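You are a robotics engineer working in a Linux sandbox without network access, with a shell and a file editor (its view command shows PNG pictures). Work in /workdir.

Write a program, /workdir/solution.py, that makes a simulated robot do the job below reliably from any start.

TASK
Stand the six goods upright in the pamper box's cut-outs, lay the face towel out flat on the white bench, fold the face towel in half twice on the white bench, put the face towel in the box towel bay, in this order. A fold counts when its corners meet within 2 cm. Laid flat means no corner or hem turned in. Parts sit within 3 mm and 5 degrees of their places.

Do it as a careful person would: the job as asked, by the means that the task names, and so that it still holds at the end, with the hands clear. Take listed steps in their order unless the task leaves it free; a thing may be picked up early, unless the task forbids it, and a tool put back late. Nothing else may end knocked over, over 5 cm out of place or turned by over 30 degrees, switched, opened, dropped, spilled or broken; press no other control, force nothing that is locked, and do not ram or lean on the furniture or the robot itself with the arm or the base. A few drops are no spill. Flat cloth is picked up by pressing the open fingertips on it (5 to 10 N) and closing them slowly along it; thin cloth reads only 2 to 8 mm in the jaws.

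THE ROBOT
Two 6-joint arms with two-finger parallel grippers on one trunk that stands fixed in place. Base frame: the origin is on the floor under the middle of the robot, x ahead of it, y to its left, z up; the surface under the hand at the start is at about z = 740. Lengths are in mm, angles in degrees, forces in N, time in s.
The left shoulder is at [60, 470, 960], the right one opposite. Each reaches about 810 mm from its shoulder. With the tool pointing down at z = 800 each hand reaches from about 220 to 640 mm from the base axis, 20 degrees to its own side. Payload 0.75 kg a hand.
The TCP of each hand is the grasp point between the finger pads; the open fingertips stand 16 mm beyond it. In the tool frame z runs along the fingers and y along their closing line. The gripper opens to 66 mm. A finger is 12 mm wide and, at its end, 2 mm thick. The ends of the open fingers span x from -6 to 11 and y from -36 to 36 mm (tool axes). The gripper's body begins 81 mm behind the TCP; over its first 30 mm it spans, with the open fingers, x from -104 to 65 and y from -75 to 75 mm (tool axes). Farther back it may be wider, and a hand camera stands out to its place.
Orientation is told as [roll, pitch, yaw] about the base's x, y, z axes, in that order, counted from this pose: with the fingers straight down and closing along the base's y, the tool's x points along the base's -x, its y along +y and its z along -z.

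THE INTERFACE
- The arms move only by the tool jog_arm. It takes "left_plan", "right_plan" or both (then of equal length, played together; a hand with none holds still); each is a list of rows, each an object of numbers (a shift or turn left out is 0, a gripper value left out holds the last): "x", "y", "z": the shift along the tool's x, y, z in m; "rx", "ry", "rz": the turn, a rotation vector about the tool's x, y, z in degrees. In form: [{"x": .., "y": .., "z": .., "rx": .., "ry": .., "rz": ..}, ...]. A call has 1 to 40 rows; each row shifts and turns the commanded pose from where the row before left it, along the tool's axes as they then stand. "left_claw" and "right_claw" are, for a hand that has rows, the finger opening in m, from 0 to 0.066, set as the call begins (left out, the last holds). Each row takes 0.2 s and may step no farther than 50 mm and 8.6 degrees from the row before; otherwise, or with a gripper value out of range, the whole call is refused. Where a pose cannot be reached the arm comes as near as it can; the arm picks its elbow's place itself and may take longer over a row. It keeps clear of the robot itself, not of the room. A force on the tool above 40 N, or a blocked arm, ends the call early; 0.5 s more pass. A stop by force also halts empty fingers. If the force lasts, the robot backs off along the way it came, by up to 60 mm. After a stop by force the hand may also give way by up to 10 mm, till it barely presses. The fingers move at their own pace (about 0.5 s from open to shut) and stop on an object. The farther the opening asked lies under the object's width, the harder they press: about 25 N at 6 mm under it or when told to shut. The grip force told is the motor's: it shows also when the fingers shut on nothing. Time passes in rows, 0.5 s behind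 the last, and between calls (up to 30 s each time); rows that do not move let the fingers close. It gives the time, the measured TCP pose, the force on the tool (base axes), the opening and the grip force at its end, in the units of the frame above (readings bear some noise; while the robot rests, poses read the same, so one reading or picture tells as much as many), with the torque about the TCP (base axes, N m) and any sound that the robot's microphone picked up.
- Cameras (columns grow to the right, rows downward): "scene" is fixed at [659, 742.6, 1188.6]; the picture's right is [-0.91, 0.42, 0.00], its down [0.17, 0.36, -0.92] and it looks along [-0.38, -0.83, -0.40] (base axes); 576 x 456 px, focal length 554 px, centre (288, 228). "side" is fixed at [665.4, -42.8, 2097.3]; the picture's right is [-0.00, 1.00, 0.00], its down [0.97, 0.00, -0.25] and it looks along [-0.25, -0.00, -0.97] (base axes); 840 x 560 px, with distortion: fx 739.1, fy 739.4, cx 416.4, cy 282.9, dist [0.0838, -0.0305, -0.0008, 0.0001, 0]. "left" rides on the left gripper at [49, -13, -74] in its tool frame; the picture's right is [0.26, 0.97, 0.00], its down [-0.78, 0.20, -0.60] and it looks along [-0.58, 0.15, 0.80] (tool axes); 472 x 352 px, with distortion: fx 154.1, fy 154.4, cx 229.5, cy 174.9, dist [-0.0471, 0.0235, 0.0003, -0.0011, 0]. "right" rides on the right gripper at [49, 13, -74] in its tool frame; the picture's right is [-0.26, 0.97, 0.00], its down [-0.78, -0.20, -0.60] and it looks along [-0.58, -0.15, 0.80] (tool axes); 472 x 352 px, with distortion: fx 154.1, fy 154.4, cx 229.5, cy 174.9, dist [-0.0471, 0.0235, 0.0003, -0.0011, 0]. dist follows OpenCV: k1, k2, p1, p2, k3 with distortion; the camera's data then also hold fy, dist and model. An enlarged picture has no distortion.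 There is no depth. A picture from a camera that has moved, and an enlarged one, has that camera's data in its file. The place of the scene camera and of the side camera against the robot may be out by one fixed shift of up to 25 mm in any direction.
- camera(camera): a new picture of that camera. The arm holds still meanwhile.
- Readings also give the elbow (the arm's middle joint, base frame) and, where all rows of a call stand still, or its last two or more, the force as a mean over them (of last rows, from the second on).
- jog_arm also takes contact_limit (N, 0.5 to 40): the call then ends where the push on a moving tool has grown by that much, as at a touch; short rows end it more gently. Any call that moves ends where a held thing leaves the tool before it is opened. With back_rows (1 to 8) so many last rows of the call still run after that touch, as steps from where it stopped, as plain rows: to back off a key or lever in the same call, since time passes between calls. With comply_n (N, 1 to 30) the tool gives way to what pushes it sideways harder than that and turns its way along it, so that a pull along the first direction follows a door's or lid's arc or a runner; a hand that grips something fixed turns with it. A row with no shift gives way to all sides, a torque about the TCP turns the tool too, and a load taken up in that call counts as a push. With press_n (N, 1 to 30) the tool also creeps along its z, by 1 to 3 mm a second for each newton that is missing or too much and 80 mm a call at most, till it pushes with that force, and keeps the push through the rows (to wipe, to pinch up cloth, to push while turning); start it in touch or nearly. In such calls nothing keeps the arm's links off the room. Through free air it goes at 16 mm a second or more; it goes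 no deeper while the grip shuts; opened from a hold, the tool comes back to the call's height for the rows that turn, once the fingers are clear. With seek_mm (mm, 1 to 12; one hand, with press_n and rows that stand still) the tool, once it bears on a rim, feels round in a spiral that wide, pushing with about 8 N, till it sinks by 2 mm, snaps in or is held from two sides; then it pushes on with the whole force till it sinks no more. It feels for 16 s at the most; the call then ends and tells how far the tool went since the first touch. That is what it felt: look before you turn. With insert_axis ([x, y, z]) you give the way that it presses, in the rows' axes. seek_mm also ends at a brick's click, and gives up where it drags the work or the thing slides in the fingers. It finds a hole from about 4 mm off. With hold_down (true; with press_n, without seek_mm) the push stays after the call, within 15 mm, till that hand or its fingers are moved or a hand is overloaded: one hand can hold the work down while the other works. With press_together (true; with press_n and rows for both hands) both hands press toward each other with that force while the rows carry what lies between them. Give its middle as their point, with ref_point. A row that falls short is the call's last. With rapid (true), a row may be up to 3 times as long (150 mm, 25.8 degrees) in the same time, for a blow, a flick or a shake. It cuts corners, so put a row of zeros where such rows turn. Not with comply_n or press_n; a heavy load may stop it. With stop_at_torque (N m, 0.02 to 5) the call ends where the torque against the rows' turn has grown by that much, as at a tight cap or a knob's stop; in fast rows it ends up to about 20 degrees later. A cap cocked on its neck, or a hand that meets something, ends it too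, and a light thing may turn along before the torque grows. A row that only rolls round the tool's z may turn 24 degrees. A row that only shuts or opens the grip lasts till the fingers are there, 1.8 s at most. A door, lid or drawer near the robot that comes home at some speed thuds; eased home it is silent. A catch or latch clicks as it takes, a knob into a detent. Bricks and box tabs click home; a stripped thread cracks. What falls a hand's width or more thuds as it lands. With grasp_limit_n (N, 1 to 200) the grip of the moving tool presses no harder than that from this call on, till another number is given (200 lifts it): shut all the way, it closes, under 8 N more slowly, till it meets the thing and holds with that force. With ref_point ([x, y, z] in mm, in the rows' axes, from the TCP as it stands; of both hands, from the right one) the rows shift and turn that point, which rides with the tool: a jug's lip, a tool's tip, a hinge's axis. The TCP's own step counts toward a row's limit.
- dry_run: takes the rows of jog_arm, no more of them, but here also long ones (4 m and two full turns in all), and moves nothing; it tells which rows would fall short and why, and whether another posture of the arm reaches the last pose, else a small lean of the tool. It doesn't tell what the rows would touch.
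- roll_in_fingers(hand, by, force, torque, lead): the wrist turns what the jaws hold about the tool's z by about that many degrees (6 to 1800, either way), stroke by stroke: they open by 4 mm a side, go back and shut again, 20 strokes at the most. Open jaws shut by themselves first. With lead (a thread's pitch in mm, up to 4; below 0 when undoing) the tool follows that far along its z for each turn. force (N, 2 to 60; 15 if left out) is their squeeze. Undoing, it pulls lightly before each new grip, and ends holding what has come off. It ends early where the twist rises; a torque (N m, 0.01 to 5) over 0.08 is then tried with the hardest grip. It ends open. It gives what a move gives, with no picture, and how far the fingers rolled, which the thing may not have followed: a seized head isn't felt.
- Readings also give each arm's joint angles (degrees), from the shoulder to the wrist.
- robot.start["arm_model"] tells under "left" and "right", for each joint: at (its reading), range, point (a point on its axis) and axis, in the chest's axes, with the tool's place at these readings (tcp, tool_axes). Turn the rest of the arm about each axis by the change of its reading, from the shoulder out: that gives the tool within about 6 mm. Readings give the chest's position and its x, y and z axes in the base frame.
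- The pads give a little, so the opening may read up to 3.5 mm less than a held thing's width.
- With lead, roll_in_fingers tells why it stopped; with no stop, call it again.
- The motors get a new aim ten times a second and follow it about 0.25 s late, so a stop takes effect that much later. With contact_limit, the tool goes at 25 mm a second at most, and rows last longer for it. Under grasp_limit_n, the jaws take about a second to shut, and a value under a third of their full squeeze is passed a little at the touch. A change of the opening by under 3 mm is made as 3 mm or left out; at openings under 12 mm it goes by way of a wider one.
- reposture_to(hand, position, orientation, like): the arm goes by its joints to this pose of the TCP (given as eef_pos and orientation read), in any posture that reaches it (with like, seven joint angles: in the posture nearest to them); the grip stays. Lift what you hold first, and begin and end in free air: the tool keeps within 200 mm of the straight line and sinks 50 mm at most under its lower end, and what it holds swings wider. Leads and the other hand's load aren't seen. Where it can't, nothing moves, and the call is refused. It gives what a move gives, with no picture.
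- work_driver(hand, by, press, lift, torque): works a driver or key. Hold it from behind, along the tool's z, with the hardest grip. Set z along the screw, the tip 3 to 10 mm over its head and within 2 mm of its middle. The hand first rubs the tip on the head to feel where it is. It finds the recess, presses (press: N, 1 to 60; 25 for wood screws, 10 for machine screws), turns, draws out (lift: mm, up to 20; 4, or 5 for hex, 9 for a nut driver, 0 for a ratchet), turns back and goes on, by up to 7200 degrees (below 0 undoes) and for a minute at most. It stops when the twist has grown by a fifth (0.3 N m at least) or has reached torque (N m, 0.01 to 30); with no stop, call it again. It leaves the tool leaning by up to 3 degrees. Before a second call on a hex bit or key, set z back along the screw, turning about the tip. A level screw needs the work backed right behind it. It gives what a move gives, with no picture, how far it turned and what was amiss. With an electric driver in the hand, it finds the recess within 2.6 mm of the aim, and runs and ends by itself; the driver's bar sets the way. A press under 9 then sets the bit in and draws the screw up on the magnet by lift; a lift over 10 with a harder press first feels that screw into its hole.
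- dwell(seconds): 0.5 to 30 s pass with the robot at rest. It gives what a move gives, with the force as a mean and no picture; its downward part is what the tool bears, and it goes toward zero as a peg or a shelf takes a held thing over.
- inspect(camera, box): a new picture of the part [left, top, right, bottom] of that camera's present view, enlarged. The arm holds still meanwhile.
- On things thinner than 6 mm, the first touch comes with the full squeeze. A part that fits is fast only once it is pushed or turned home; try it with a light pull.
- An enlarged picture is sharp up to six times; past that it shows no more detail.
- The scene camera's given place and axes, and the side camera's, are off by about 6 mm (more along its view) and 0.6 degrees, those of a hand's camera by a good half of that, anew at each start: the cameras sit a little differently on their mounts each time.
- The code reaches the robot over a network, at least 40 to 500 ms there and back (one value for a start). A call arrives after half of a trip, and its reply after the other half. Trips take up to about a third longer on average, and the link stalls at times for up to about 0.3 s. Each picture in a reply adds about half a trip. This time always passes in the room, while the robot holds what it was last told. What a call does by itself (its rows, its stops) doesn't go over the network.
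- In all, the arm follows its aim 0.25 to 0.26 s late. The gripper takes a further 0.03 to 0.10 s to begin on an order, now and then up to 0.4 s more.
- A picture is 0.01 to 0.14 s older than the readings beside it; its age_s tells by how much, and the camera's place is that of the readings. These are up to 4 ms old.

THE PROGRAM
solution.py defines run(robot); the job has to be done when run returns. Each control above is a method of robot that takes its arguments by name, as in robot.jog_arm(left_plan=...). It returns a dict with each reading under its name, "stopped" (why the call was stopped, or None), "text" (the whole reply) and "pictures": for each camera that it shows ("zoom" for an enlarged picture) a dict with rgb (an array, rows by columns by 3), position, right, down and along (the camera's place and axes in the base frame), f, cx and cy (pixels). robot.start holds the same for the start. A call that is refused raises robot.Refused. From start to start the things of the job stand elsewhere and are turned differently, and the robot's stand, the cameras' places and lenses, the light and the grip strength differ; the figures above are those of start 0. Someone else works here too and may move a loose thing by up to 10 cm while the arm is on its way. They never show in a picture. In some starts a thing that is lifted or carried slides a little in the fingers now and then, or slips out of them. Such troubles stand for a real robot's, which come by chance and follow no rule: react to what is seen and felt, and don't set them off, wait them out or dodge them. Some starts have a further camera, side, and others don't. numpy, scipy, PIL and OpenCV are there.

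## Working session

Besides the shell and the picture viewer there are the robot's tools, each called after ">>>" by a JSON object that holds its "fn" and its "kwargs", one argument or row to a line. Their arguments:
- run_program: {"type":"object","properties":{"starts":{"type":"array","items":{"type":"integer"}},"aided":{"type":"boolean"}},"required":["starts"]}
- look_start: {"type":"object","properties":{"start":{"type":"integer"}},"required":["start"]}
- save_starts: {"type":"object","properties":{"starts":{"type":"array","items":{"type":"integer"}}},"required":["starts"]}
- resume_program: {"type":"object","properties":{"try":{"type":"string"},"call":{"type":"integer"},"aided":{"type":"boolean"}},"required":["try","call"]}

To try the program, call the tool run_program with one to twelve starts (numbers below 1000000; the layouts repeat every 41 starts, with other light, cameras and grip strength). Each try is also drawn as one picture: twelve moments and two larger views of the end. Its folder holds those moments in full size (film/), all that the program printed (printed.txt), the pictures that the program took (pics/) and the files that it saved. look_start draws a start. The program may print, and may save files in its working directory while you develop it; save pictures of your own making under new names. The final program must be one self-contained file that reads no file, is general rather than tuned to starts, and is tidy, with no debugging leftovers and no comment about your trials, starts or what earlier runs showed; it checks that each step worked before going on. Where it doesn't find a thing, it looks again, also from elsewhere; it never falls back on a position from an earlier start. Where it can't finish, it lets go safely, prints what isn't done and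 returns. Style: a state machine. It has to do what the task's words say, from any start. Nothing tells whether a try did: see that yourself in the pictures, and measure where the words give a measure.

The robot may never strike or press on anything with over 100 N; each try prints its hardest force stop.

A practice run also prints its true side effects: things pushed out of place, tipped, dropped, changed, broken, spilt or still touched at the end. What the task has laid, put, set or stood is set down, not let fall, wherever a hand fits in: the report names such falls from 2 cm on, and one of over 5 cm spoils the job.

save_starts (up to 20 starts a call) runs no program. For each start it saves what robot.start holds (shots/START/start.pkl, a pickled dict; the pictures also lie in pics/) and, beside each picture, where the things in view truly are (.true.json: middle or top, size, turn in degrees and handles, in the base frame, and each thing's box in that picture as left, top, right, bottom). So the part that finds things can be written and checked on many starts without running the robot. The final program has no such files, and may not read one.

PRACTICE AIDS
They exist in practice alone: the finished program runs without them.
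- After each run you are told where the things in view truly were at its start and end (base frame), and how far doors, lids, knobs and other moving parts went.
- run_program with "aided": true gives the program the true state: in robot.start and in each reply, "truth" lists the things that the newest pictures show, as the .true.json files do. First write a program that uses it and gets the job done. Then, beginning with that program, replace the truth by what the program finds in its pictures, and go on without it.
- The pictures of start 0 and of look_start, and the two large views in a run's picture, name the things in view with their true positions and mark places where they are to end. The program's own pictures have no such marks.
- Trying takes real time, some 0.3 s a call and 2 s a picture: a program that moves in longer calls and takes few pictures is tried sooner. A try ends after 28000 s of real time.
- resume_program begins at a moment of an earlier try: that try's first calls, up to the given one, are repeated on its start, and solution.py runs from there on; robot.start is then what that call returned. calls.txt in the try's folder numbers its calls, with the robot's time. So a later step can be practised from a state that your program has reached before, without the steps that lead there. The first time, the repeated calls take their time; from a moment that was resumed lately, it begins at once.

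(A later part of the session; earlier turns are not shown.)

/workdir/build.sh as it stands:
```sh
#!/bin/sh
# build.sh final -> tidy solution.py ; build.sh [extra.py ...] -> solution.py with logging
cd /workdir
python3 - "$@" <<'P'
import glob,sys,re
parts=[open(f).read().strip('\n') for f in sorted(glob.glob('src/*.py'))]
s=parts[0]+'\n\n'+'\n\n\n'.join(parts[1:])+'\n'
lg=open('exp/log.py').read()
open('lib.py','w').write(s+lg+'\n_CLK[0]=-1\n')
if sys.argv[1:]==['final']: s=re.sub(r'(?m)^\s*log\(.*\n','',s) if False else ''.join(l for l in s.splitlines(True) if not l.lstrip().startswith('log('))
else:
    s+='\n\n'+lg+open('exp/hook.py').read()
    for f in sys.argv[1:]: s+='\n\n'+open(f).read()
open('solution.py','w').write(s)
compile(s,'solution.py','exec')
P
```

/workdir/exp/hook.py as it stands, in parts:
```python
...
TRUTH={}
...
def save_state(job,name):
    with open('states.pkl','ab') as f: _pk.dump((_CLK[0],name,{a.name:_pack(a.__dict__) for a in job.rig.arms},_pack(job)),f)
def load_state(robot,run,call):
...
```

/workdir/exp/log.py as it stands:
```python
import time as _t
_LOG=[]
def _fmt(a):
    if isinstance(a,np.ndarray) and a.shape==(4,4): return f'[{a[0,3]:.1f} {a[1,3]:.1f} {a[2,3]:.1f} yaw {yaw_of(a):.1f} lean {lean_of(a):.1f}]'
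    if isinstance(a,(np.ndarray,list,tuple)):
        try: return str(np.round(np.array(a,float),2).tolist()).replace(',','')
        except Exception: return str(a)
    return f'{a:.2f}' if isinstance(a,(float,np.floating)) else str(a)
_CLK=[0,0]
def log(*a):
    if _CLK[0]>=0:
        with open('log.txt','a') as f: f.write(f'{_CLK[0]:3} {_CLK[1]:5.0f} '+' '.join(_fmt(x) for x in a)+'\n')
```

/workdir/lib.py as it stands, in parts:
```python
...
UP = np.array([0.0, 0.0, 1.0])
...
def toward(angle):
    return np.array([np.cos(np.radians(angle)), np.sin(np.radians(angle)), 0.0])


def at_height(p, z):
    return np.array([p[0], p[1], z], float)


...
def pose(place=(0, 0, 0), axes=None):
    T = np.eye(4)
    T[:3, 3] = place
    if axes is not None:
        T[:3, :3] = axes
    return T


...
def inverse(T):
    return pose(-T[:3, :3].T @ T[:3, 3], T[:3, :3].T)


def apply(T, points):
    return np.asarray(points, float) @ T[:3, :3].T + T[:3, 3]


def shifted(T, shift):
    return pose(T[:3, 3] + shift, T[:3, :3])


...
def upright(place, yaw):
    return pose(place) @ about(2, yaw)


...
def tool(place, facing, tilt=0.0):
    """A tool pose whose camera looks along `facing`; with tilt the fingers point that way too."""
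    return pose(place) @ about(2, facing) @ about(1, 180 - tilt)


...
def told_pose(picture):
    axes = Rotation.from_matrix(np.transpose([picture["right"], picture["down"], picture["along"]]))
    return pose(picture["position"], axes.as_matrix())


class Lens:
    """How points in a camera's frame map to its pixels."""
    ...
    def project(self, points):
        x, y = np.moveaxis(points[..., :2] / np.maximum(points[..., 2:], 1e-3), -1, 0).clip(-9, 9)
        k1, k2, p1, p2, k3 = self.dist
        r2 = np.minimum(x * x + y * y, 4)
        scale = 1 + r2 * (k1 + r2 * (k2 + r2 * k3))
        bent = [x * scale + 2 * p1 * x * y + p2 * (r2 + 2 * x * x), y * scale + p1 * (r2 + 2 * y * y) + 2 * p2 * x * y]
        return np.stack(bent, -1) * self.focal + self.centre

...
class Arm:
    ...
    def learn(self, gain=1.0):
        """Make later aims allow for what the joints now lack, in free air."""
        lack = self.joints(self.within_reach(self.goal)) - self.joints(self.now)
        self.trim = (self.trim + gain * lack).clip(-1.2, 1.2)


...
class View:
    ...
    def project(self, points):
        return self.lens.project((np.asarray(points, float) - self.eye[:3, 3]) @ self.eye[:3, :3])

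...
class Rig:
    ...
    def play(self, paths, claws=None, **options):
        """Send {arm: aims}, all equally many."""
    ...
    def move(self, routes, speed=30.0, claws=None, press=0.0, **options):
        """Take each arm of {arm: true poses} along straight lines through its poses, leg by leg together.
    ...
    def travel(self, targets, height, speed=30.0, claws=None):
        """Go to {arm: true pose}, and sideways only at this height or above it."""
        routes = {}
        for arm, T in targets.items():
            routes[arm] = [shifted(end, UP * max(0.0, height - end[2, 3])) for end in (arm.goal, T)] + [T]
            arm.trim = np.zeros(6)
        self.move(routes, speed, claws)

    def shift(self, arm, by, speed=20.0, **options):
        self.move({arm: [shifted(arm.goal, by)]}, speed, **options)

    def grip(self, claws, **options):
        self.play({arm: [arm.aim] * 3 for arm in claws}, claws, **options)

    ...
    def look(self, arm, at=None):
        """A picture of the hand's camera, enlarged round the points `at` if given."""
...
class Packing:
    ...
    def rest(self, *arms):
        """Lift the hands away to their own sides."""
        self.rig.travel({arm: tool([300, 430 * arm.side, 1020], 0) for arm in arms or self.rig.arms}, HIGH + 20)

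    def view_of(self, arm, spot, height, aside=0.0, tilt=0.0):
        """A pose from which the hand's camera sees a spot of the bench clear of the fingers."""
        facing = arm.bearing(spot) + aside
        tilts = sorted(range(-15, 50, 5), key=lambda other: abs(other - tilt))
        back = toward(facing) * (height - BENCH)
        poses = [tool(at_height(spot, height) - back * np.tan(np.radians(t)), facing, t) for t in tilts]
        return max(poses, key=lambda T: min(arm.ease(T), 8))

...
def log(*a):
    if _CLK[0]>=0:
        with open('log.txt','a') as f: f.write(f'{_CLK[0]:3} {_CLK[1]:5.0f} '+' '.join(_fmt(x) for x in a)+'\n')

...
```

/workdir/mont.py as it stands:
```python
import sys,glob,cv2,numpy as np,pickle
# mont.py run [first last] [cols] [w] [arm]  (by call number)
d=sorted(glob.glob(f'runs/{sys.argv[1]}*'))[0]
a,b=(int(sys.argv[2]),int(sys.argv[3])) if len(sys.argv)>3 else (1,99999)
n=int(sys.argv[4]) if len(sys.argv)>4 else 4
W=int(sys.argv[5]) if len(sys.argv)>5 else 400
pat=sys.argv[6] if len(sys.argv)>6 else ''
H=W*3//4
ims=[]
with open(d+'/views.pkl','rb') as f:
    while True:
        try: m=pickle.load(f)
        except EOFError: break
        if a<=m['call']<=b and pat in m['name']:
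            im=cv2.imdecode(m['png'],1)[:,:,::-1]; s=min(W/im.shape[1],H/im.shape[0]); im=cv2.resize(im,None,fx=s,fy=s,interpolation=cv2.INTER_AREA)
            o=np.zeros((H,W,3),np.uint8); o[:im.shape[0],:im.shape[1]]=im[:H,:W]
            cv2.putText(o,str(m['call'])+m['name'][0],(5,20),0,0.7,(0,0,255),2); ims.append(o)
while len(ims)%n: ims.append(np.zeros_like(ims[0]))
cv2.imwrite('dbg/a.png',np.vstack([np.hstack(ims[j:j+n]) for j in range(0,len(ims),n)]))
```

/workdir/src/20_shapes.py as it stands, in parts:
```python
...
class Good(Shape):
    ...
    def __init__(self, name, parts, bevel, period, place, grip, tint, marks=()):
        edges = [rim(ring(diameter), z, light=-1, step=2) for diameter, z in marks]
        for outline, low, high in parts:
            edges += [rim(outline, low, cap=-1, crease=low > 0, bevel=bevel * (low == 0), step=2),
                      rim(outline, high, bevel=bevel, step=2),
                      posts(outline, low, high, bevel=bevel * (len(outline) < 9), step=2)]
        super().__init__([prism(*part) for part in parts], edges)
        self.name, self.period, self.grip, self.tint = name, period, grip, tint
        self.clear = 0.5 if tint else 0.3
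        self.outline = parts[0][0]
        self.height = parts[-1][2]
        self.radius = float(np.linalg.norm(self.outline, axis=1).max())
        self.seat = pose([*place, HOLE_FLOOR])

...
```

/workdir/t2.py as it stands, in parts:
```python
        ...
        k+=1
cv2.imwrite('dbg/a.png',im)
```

```bash
cd /workdir && sed -i 's/self.clear = 0.5 if tint else 0.3/self.clear = 0.33 if tint else 0.28/' src/20_shapes.py && cat > exp/tw.py <<'E'
def begin(robot,run,call):
    job,_=load_state(robot,run,call);return job,job.rig
def snap(rig,tag,cams=('scene',),at=(430,60,800),size=260):
    for c in cams:
        try: p=rig.robot.camera(camera=c)['pictures'][c] if (c,) not in _SN else _SN[(c,)]
        except Exception: continue
        _SN[(c,)]=p;L=Lens(p);px=L.project(apply(inverse(told_pose(p)),np.array(at,float)+[[x*size,y*size,z] for x in(-1,1) for y in(-1,1) for z in(-60,60)]))
        box=[int(v) for v in (*np.maximum(px.min(0),0),*np.minimum(px.max(0),L.size))]
        z=rig.robot.inspect(camera=c,box=box)['pictures']['zoom']
        _SN['n']=_SN.get('n',0)+1;cv2.imwrite(f"s{_SN['n']:02}_{tag}.jpg",np.asarray(z['rgb'])[:,:,::-1])
    tl(tag)
_SN={}
def tl(tag):
    t=TRUTH.get('towel')
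    if t: log('TRUE',tag,t.get('own_corners'),t.get('lies_open'),t.get('top_z'))
E
cat > sm.py <<'E'
import sys,glob,cv2,numpy as np,os
# sm.py run cols w [first last]
d=sorted(glob.glob(f'runs/{sys.argv[1]}*'))[-1];n=int(sys.argv[2]);W=int(sys.argv[3]);H=W*3//4;ims=[]
fs=sorted(glob.glob(d+'/s[0-9]*.jpg'))
if len(sys.argv)>4: fs=fs[int(sys.argv[4])-1:int(sys.argv[5])]
for f in fs:
    im=cv2.imread(f); s=min(W/im.shape[1],H/im.shape[0]); im=cv2.resize(im,None,fx=s,fy=s,interpolation=cv2.INTER_AREA)
    o=np.zeros((H,W,3),np.uint8); o[:im.shape[0],:im.shape[1]]=im[:H,:W];cv2.putText(o,os.path.basename(f)[1:-4],(5,18),0,0.6,(0,0,255),2); ims.append(o)
while len(ims)%n: ims.append(np.zeros_like(ims[0]))
cv2.imwrite('dbg/a.png',np.vstack([np.hstack(ims[j:j+n]) for j in range(0,len(ims),n)]))
E
cat > exp/t1.py <<'E'
def run(robot):
    job,rig=begin(robot,'021_start10',176);arm=rig.left
    c=np.array([340,355,740.])
    pts=c+[[x,y,10] for x in(-110,110) for y in(-110,110)]
    for h,aside,tilt in ((950,0,0),(880,90,25),(880,-90,25),(860,20,40)):
        rig.travel({arm:job.view_of(arm,c,h,aside,tilt)},900);v=rig.look(arm,pts)
    job.rest(arm);snap(rig,'heap',('scene','side'),c,130);log(TRUTH.get('towel'))
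E
./build.sh exp/tw.py exp/t1.py
```

```text
(no output)
```

>>> {"fn": "resume_program", "kwargs": {
  "try": "021_start10",
  "call": 176,
  "aided": true
}}

```text
start 10: the program ran to its end; ended at 303 s after 14 calls; force stops 0; side effects: none; picture: runs/022_start10/film.png
truly, at the start (base frame, mm): pamper box middle [480.0, 20.0, 760.0], turned 82.0 degrees; lip balm middle [229.0, -290.0, 773.0], turned -151.0 degrees; guest soap middle [294.0, -252.0, 764.0], turned 32.0 degrees; salts tube middle [583.0, -337.0, 784.0], turned -112.0 degrees; butter tin middle [478.0, -181.0, 761.0], turned -3.0 degrees; bath oil bottle middle [584.0, -167.0, 781.0], turned 57.0 degrees; beeswax candle middle [403.0, -284.0, 764.0], turned -17.0 degrees; face towel middle [334.0, 350.0, 763.0], its own corners [[415.0, 362.0, 768.0], [341.0, 301.0, 743.0], [400.0, 303.0, 743.0], [265.0, 464.0, 743.0]], 24% lying open; white bench top [490.0, 110.0, 740.0], turned -90.0 degrees; box towel bay top [545.0, 11.0, 744.0], turned 82.0 degrees
truly, at the end (base frame, mm): pamper box middle [399.0, -409.0, 760.0], turned 80.0 degrees; lip balm middle [324.0, -462.0, 787.0], turned -146.0 degrees; guest soap middle [334.0, -400.0, 778.0], turned 80.0 degrees; salts tube middle [345.0, -334.0, 798.0], turned -53.0 degrees; butter tin middle [264.0, -447.0, 775.0], turned -5.0 degrees; bath oil bottle middle [273.0, -387.0, 795.0], turned 79.0 degrees; beeswax candle middle [284.0, -327.0, 778.0], turned 19.0 degrees; face towel middle [334.0, 350.0, 763.0], its own corners [[415.0, 362.0, 768.0], [341.0, 301.0, 743.0], [400.0, 303.0, 743.0], [265.0, 464.0, 743.0]], 24% lying open; white bench top [490.0, 110.0, 740.0], turned -90.0 degrees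; box towel bay top [463.0, -420.0, 744.0], turned 80.0 degrees
```

```bash
cd /workdir; cat runs/022_start10/log.txt; python3 mont.py 022 0 999 3 600; cp dbg/a.png dbg/b.png; python3 sm.py 022 3 600; python3 -c "
import cv2,numpy as np
b=cv2.imread('dbg/b.png');a=cv2.imread('dbg/a.png');b[450:,600:]=a[:,:1200];cv2.imwrite('dbg/a.png',b)"
```

```text
190   302 TRUE heap [[415.0 362.0 768.0] [341.0 301.0 743.0] [400.0 303.0 743.0] [265.0 464.0 743.0]] 0.24 802.00
190   302 {'name': 'face towel', 'centre': [334.0, 350.0, 763.0], 'corners': [[400.0, 303.0, 743.0], [398.0, 401.0, 769.0], [265.0, 464.0, 743.0], [289.0, 253.0, 745.0]], 'top_z': 802.0, 'own_corners': [[415.0, 362.0, 768.0], [341.0, 301.0, 743.0], [400.0, 303.0, 743.0], [265.0, 464.0, 743.0]], 'lies_open': 0.24}
```

View /workdir/dbg/a.png

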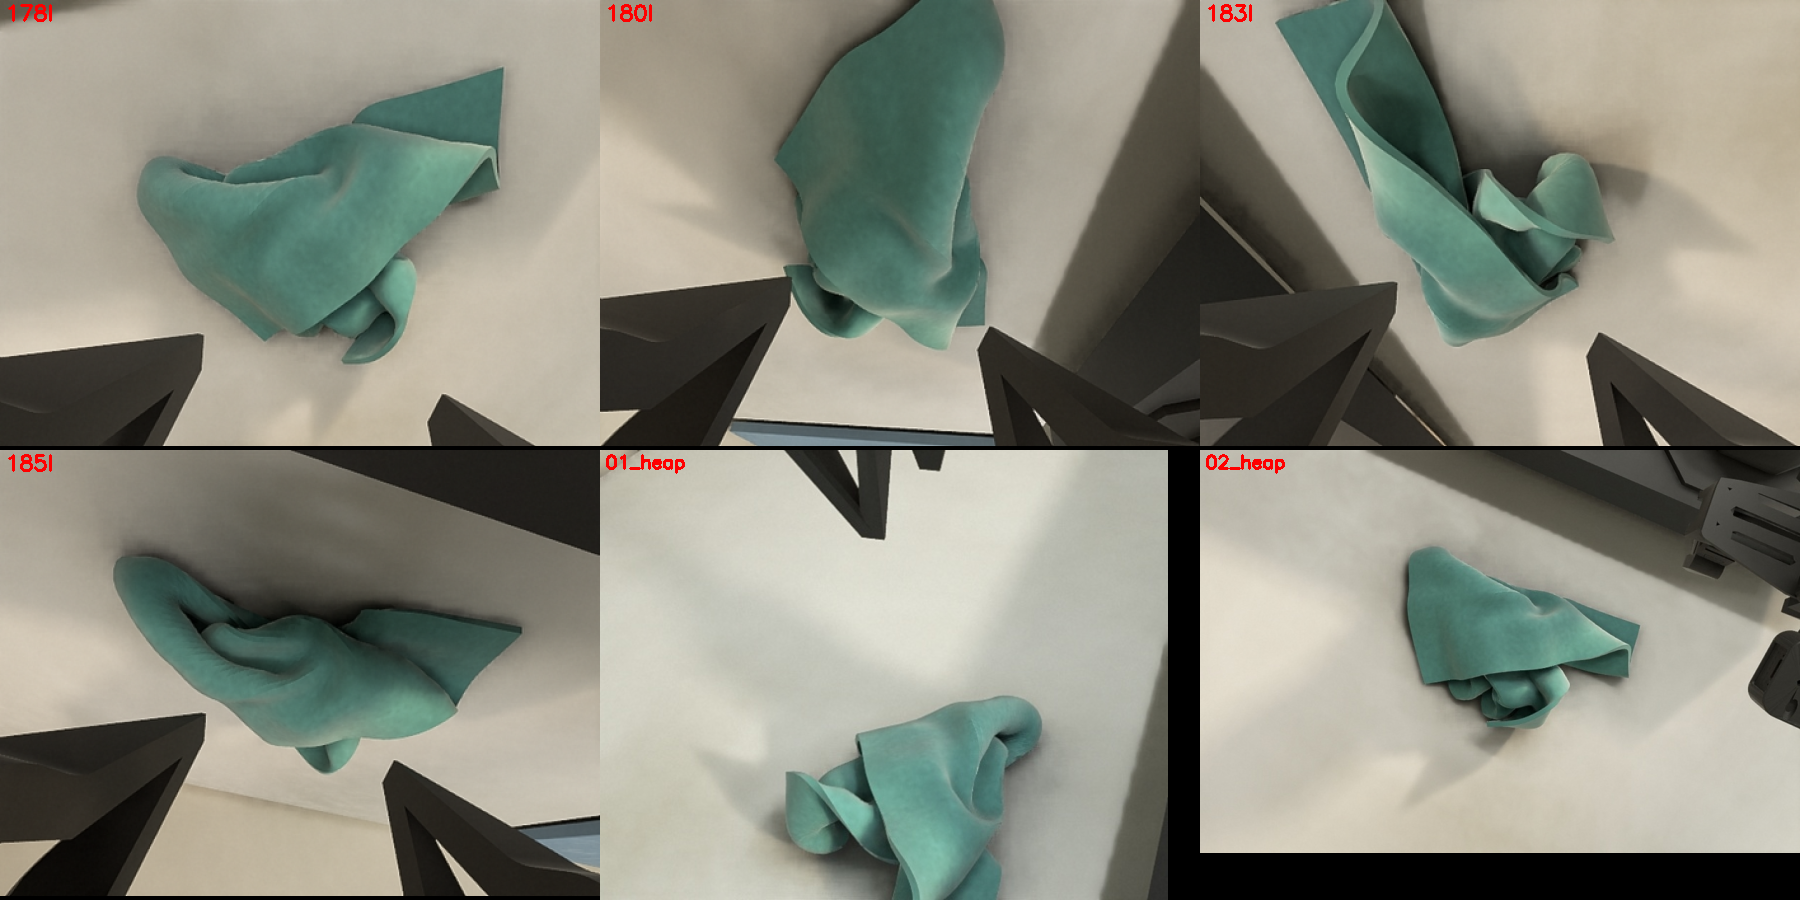

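```bash
cd /workdir && cat >> exp/tw.py <<'E'
TIP=np.array([3.4,0,16.])
def hand_at(p,facing,tilt): return tool(p,facing,tilt)@pose(-TIP)
def gauge(job,x,y,yaw): job.G=job.box@inverse(upright([x,y,740],yaw))
def corners(job): return apply(job.G,TRUTH['towel']['own_corners'])
def pinch(rig,holds,opening=38,press=.6,limit=60,high=850):
    rig.travel({a:shifted(T,UP*40) for a,T in holds.items()},high,claws=dict.fromkeys(holds,opening))
    rig.move({a:[shifted(T,UP*16)] for a,T in holds.items()},10)
    for a in holds: a.learn(.7)
    rig.move({a:[T] for a,T in holds.items()},6,press=press)
    for a,T in holds.items(): log('down',a.name,apply(a.now,TIP)-apply(T,TIP),a.force)
    rig.play({a:[a.aim]*7 for a in holds},dict.fromkeys(holds,0),grasp_limit_n=limit)
    log('pinched',[a.opening for a in holds])
E
cat > exp/t1.py <<'E'
def run(robot):
    job,rig=begin(robot,'021_start10',176);L,R=rig.arms;gauge(job,399,-409,80)
    rig.look(L);c=corners(job)
    p=apply(job.G,[310,290,752])
    pinch(rig,{L:hand_at(p,-60,0)},50)
    rig.shift(L,[70,-330,12],20);snap(rig,'dragged',('side',))
    rig.grip({L:50});rig.shift(L,UP*150);job.rest(L);snap(rig,'free',('scene','side'))
    save_state(job,'dragged')
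E
./build.sh exp/tw.py exp/t1.py
```

```text
(no output)
```

>>> {"fn": "resume_program", "kwargs": {
  "try": "021_start10",
  "call": 176,
  "aided": true
}}

```text
start 10: the program ran to its end; ended at 297 s after 14 calls; force stops 0; side effects: none; picture: runs/023_start10/film.png
truly, at the start (base frame, mm): pamper box middle [480.0, 20.0, 760.0], turned 82.0 degrees; lip balm middle [229.0, -290.0, 773.0], turned -151.0 degrees; guest soap middle [294.0, -252.0, 764.0], turned 32.0 degrees; salts tube middle [583.0, -337.0, 784.0], turned -112.0 degrees; butter tin middle [478.0, -181.0, 761.0], turned -3.0 degrees; bath oil bottle middle [584.0, -167.0, 781.0], turned 57.0 degrees; beeswax candle middle [403.0, -284.0, 764.0], turned -17.0 degrees; face towel middle [334.0, 350.0, 763.0], its own corners [[415.0, 362.0, 768.0], [341.0, 301.0, 743.0], [400.0, 303.0, 743.0], [265.0, 464.0, 743.0]], 24% lying open; white bench top [490.0, 110.0, 740.0], turned -90.0 degrees; box towel bay top [545.0, 11.0, 744.0], turned 82.0 degrees
truly, at the end (base frame, mm): pamper box middle [399.0, -409.0, 760.0], turned 80.0 degrees; lip balm middle [324.0, -462.0, 787.0], turned -146.0 degrees; guest soap middle [334.0, -400.0, 778.0], turned 80.0 degrees; salts tube middle [345.0, -334.0, 798.0], turned -53.0 degrees; butter tin middle [264.0, -447.0, 775.0], turned -5.0 degrees; bath oil bottle middle [273.0, -387.0, 795.0], turned 79.0 degrees; beeswax candle middle [284.0, -327.0, 778.0], turned 19.0 degrees; face towel middle [373.0, 22.0, 760.0], its own corners [[396.0, 140.0, 743.0], [393.0, -22.0, 743.0], [460.0, -15.0, 743.0], [274.0, 118.0, 743.0]], 29% lying open; white bench top [490.0, 110.0, 740.0], turned -90.0 degrees;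 box towel bay top [463.0, -420.0, 744.0], turned 80.0 degrees
```

```bash
cd /workdir; cat runs/023_start10/log.txt; python3 sm.py 023 3 520
```

```text
180   280 down left [-0.36 0.25 -0.96] [-0.9 0.5 12.4]
181   283 pinched [9.4]
184   287 TRUE dragged [[396.0 138.0 743.0] [389.0 -25.0 742.0] [450.0 -19.0 743.0] [274.0 118.0 743.0]] 0.26 794.00
190   296 TRUE free [[396.0 140.0 743.0] [393.0 -22.0 743.0] [460.0 -15.0 743.0] [274.0 118.0 743.0]] 0.29 795.00
```

View /workdir/dbg/a.png

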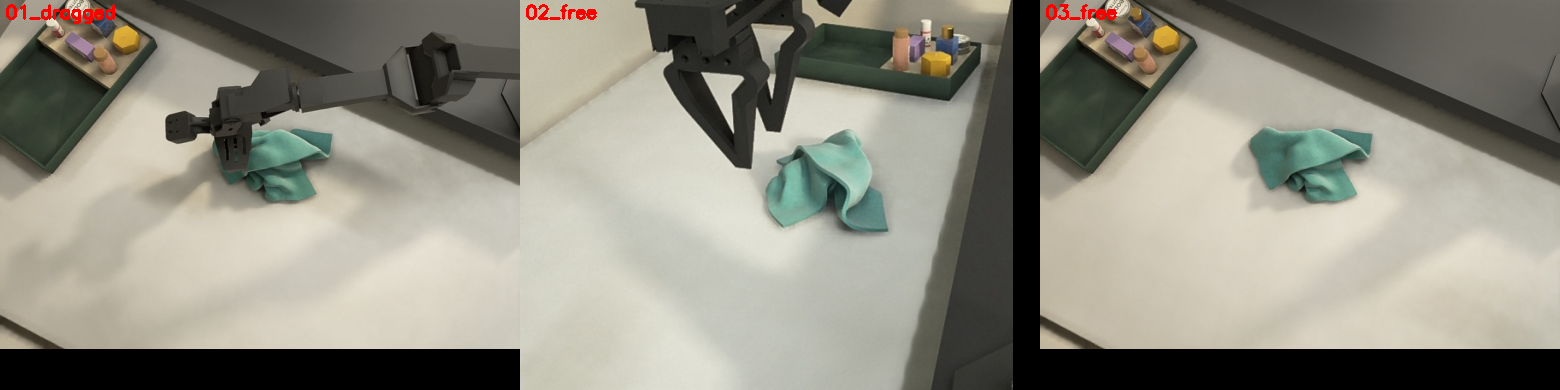

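```bash
cd /workdir && cat > exp/t1.py <<'E'
def run(robot):
    job,rig=begin(robot,'023_start10',190);L,R=rig.arms
    rig.look(L);c=corners(job)
    pinch(rig,{L:hand_at(at_height(c[3]+22*toward(-50),742),-50,0),R:hand_at(at_height(c[2]+22*toward(175),742),175,0)},36)
    rig.move({a:[shifted(a.goal,UP*120)] for a in rig.arms},15);snap(rig,'lift')
    rig.move({L:[hand_at([450,100,1080],-45,15)],R:[hand_at([450,-100,1080],45,15)]},20);snap(rig,'hang',at=(450,0,920))
    for y in(115,125,132,139,146):
        rig.move({L:[hand_at([450,y,1080],-45,15)],R:[hand_at([450,-y,1080],45,15)]},5)
        log(y,apply(L.now,TIP)-apply(R.now,TIP),L.force,R.force,L.opening,R.opening)
    snap(rig,'taut',at=(450,0,920));save_state(job,'taut')
    y=132
    way=[(590,1060,30),(585,990,30),(470,850,20),(330,765,5),(315,748,0)]
    for i,(x,z,t) in enumerate(way):
        rig.move({a:[hand_at([x,y*a.side,z],-45*a.side,t)] for a in rig.arms},20)
        if i in(1,2,4): snap(rig,f'lay{i}')
    rig.grip({L:36,R:36});rig.move({a:[shifted(a.goal,UP*100)] for a in rig.arms},15);job.rest();snap(rig,'free',('scene','side'))
    save_state(job,'laid')
E
./build.sh exp/tw.py exp/t1.py
```

```text
(no output)
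```

>>> {"fn": "resume_program", "kwargs": {
  "try": "023_start10",
  "call": 14,
  "aided": true
}}

```text
start 10: the program crashed; ended at 45 s after 20 calls; force stops 1, the hardest at 40 N; side effects: pamper box is still touched; picture: runs/024_start10/film.png
truly, at the start (base frame, mm): pamper box middle [480.0, 20.0, 760.0], turned 82.0 degrees; lip balm middle [229.0, -290.0, 773.0], turned -151.0 degrees; guest soap middle [294.0, -252.0, 764.0], turned 32.0 degrees; salts tube middle [583.0, -337.0, 784.0], turned -112.0 degrees; butter tin middle [478.0, -181.0, 761.0], turned -3.0 degrees; bath oil bottle middle [584.0, -167.0, 781.0], turned 57.0 degrees; beeswax candle middle [403.0, -284.0, 764.0], turned -17.0 degrees; face towel middle [334.0, 350.0, 763.0], its own corners [[415.0, 362.0, 768.0], [341.0, 301.0, 743.0], [400.0, 303.0, 743.0], [265.0, 464.0, 743.0]], 24% lying open; white bench top [490.0, 110.0, 740.0], turned -90.0 degrees; box towel bay top [545.0, 11.0, 744.0], turned 82.0 degrees
truly, at the end (base frame, mm): pamper box middle [499.0, 69.0, 760.0], turned 78.0 degrees; lip balm middle [229.0, -290.0, 773.0], turned -151.0 degrees; guest soap middle [294.0, -252.0, 764.0], turned 32.0 degrees; salts tube middle [583.0, -337.0, 784.0], turned -112.0 degrees; butter tin middle [478.0, -181.0, 761.0], turned -3.0 degrees; bath oil bottle middle [584.0, -167.0, 781.0], turned 57.0 degrees; beeswax candle middle [403.0, -284.0, 764.0], turned -17.0 degrees; face towel middle [334.0, 350.0, 763.0], its own corners [[415.0, 362.0, 768.0], [341.0, 301.0, 743.0], [400.0, 303.0, 743.0], [265.0, 464.0, 743.0]], 24% lying open; white bench top [490.0, 110.0, 740.0], turned -90.0 degrees; box towel bay top [562.0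, 55.0, 744.0], turned 78.0 degrees
Traceback (most recent call last):
  File "solution.py", line 1430, in run
    rig.move({a:[hand_at([x,y*a.side,z],-45*a.side,t)] for a in rig.arms},20)
    ~~~~~~~~^^^^^^^^^^^^^^^^^^^^^^^^^^^^^^^^^^^^^^^^^^^^^^^^^^^^^^^^^^^^^^^^^
  File "solution.py", line 795, in move
    self.play(paths, claws, **options)
    ~~~~~~~~~^^^^^^^^^^^^^^^^^^^^^^^^^
  File "solution.py", line 781, in play
    raise Stopped(reply["stopped"])
<run_path>.Stopped: stopped in row 9 (right hand): the force on the tool passed its limit at 40 N (the readings are from after the stop); the commanded pose is now the measured one
```

>>> {"fn": "resume_program", "kwargs": {
  "try": "023_start10",
  "call": 190,
  "aided": true
}}

```text
start 10: the program ran to its end; ended at 348 s after 30 calls; force stops 0; side effects: none; picture: runs/025_start10/film.png
truly, at the start (base frame, mm): pamper box middle [480.0, 20.0, 760.0], turned 82.0 degrees; lip balm middle [229.0, -290.0, 773.0], turned -151.0 degrees; guest soap middle [294.0, -252.0, 764.0], turned 32.0 degrees; salts tube middle [583.0, -337.0, 784.0], turned -112.0 degrees; butter tin middle [478.0, -181.0, 761.0], turned -3.0 degrees; bath oil bottle middle [584.0, -167.0, 781.0], turned 57.0 degrees; beeswax candle middle [403.0, -284.0, 764.0], turned -17.0 degrees; face towel middle [334.0, 350.0, 763.0], its own corners [[415.0, 362.0, 768.0], [341.0, 301.0, 743.0], [400.0, 303.0, 743.0], [265.0, 464.0, 743.0]], 24% lying open; white bench top [490.0, 110.0, 740.0], turned -90.0 degrees; box towel bay top [545.0, 11.0, 744.0], turned 82.0 degrees
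truly, at the end (base frame, mm): pamper box middle [399.0, -409.0, 760.0], turned 80.0 degrees; lip balm middle [324.0, -462.0, 787.0], turned -146.0 degrees; guest soap middle [334.0, -400.0, 778.0], turned 80.0 degrees; salts tube middle [345.0, -334.0, 798.0], turned -53.0 degrees; butter tin middle [264.0, -447.0, 775.0], turned -5.0 degrees; bath oil bottle middle [273.0, -387.0, 795.0], turned 79.0 degrees; beeswax candle middle [284.0, -327.0, 778.0], turned 19.0 degrees; face towel middle [410.0, 2.0, 743.0], its own corners [[533.0, 165.0, 743.0], [569.0, -131.0, 743.0], [279.0, -153.0, 743.0], [249.0, 131.0, 743.0]], 97% lying open; white bench top [490.0, 110.0, 740.0], turned -90.0 degrees; box towel bay top [463.0, -420.0, 744.0], turned 80.0 degrees
```

```bash
cd /workdir; cat runs/025_start10/log.txt; python3 sm.py 025 4 450
```

```text
194   308 down left [5.31 5.72 1.01] [-3.6 14.2 18.9]
194   308 down right [6.76 -7.15 -0.04] [-10.5 -20.0 12.0]
195   315 pinched [6.0 7.6]
198   317 TRUE lift [[421.0 154.0 743.0] [394.0 -22.0 743.0] [463.0 -26.0 866.0] [279.0 103.0 851.0]] 0.26 872.00
200   324 TRUE hang [[432.0 142.0 848.0] [477.0 -131.0 830.0] [432.0 -112.0 1088.0] [434.0 91.0 1063.0]] 0.15 1097.00
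201   326 115 [1.06 217.95 -2.61] [12.8 -12.4 7.7] [14.2 14.7 8.7] 2.70 3.90
202   327 125 [1.19 234.8 -2.03] [12.4 -12.7 7.2] [14.5 13.7 9.3] 2.70 3.90
203   328 132 [2.36 245.1 -1.44] [12.9 -13.3 6.5] [13.5 14.3 7.5] 2.70 3.90
204   329 139 [1.14 254.85 -1.57] [12.2 -13.2 5.8] [13.5 14.8 8.3] 2.70 3.90
205   330 146 [1.37 260.3 -1.73] [11.9 -14.8 6.5] [12.5 16.2 8.6] 2.50 3.90
206   330 TRUE taut [[440.0 152.0 838.0] [449.0 -139.0 825.0] [426.0 -149.0 1083.0] [437.0 132.0 1063.0]] 0.10 1092.00
209   334 TRUE lay1 [[587.0 147.0 751.0] [599.0 -144.0 743.0] [569.0 -141.0 987.0] [575.0 120.0 971.0]] 0.12 1003.00
211   336 TRUE lay2 [[569.0 151.0 743.0] [608.0 -143.0 743.0] [450.0 -143.0 849.0] [460.0 123.0 836.0]] 0.47 865.00
214   340 TRUE lay4 [[531.0 165.0 743.0] [568.0 -132.0 743.0] [300.0 -143.0 758.0] [309.0 127.0 743.0]] 0.80 765.00
220   347 TRUE free [[533.0 165.0 743.0] [569.0 -131.0 743.0] [279.0 -153.0 743.0] [249.0 131.0 743.0]] 0.97 751.00
```

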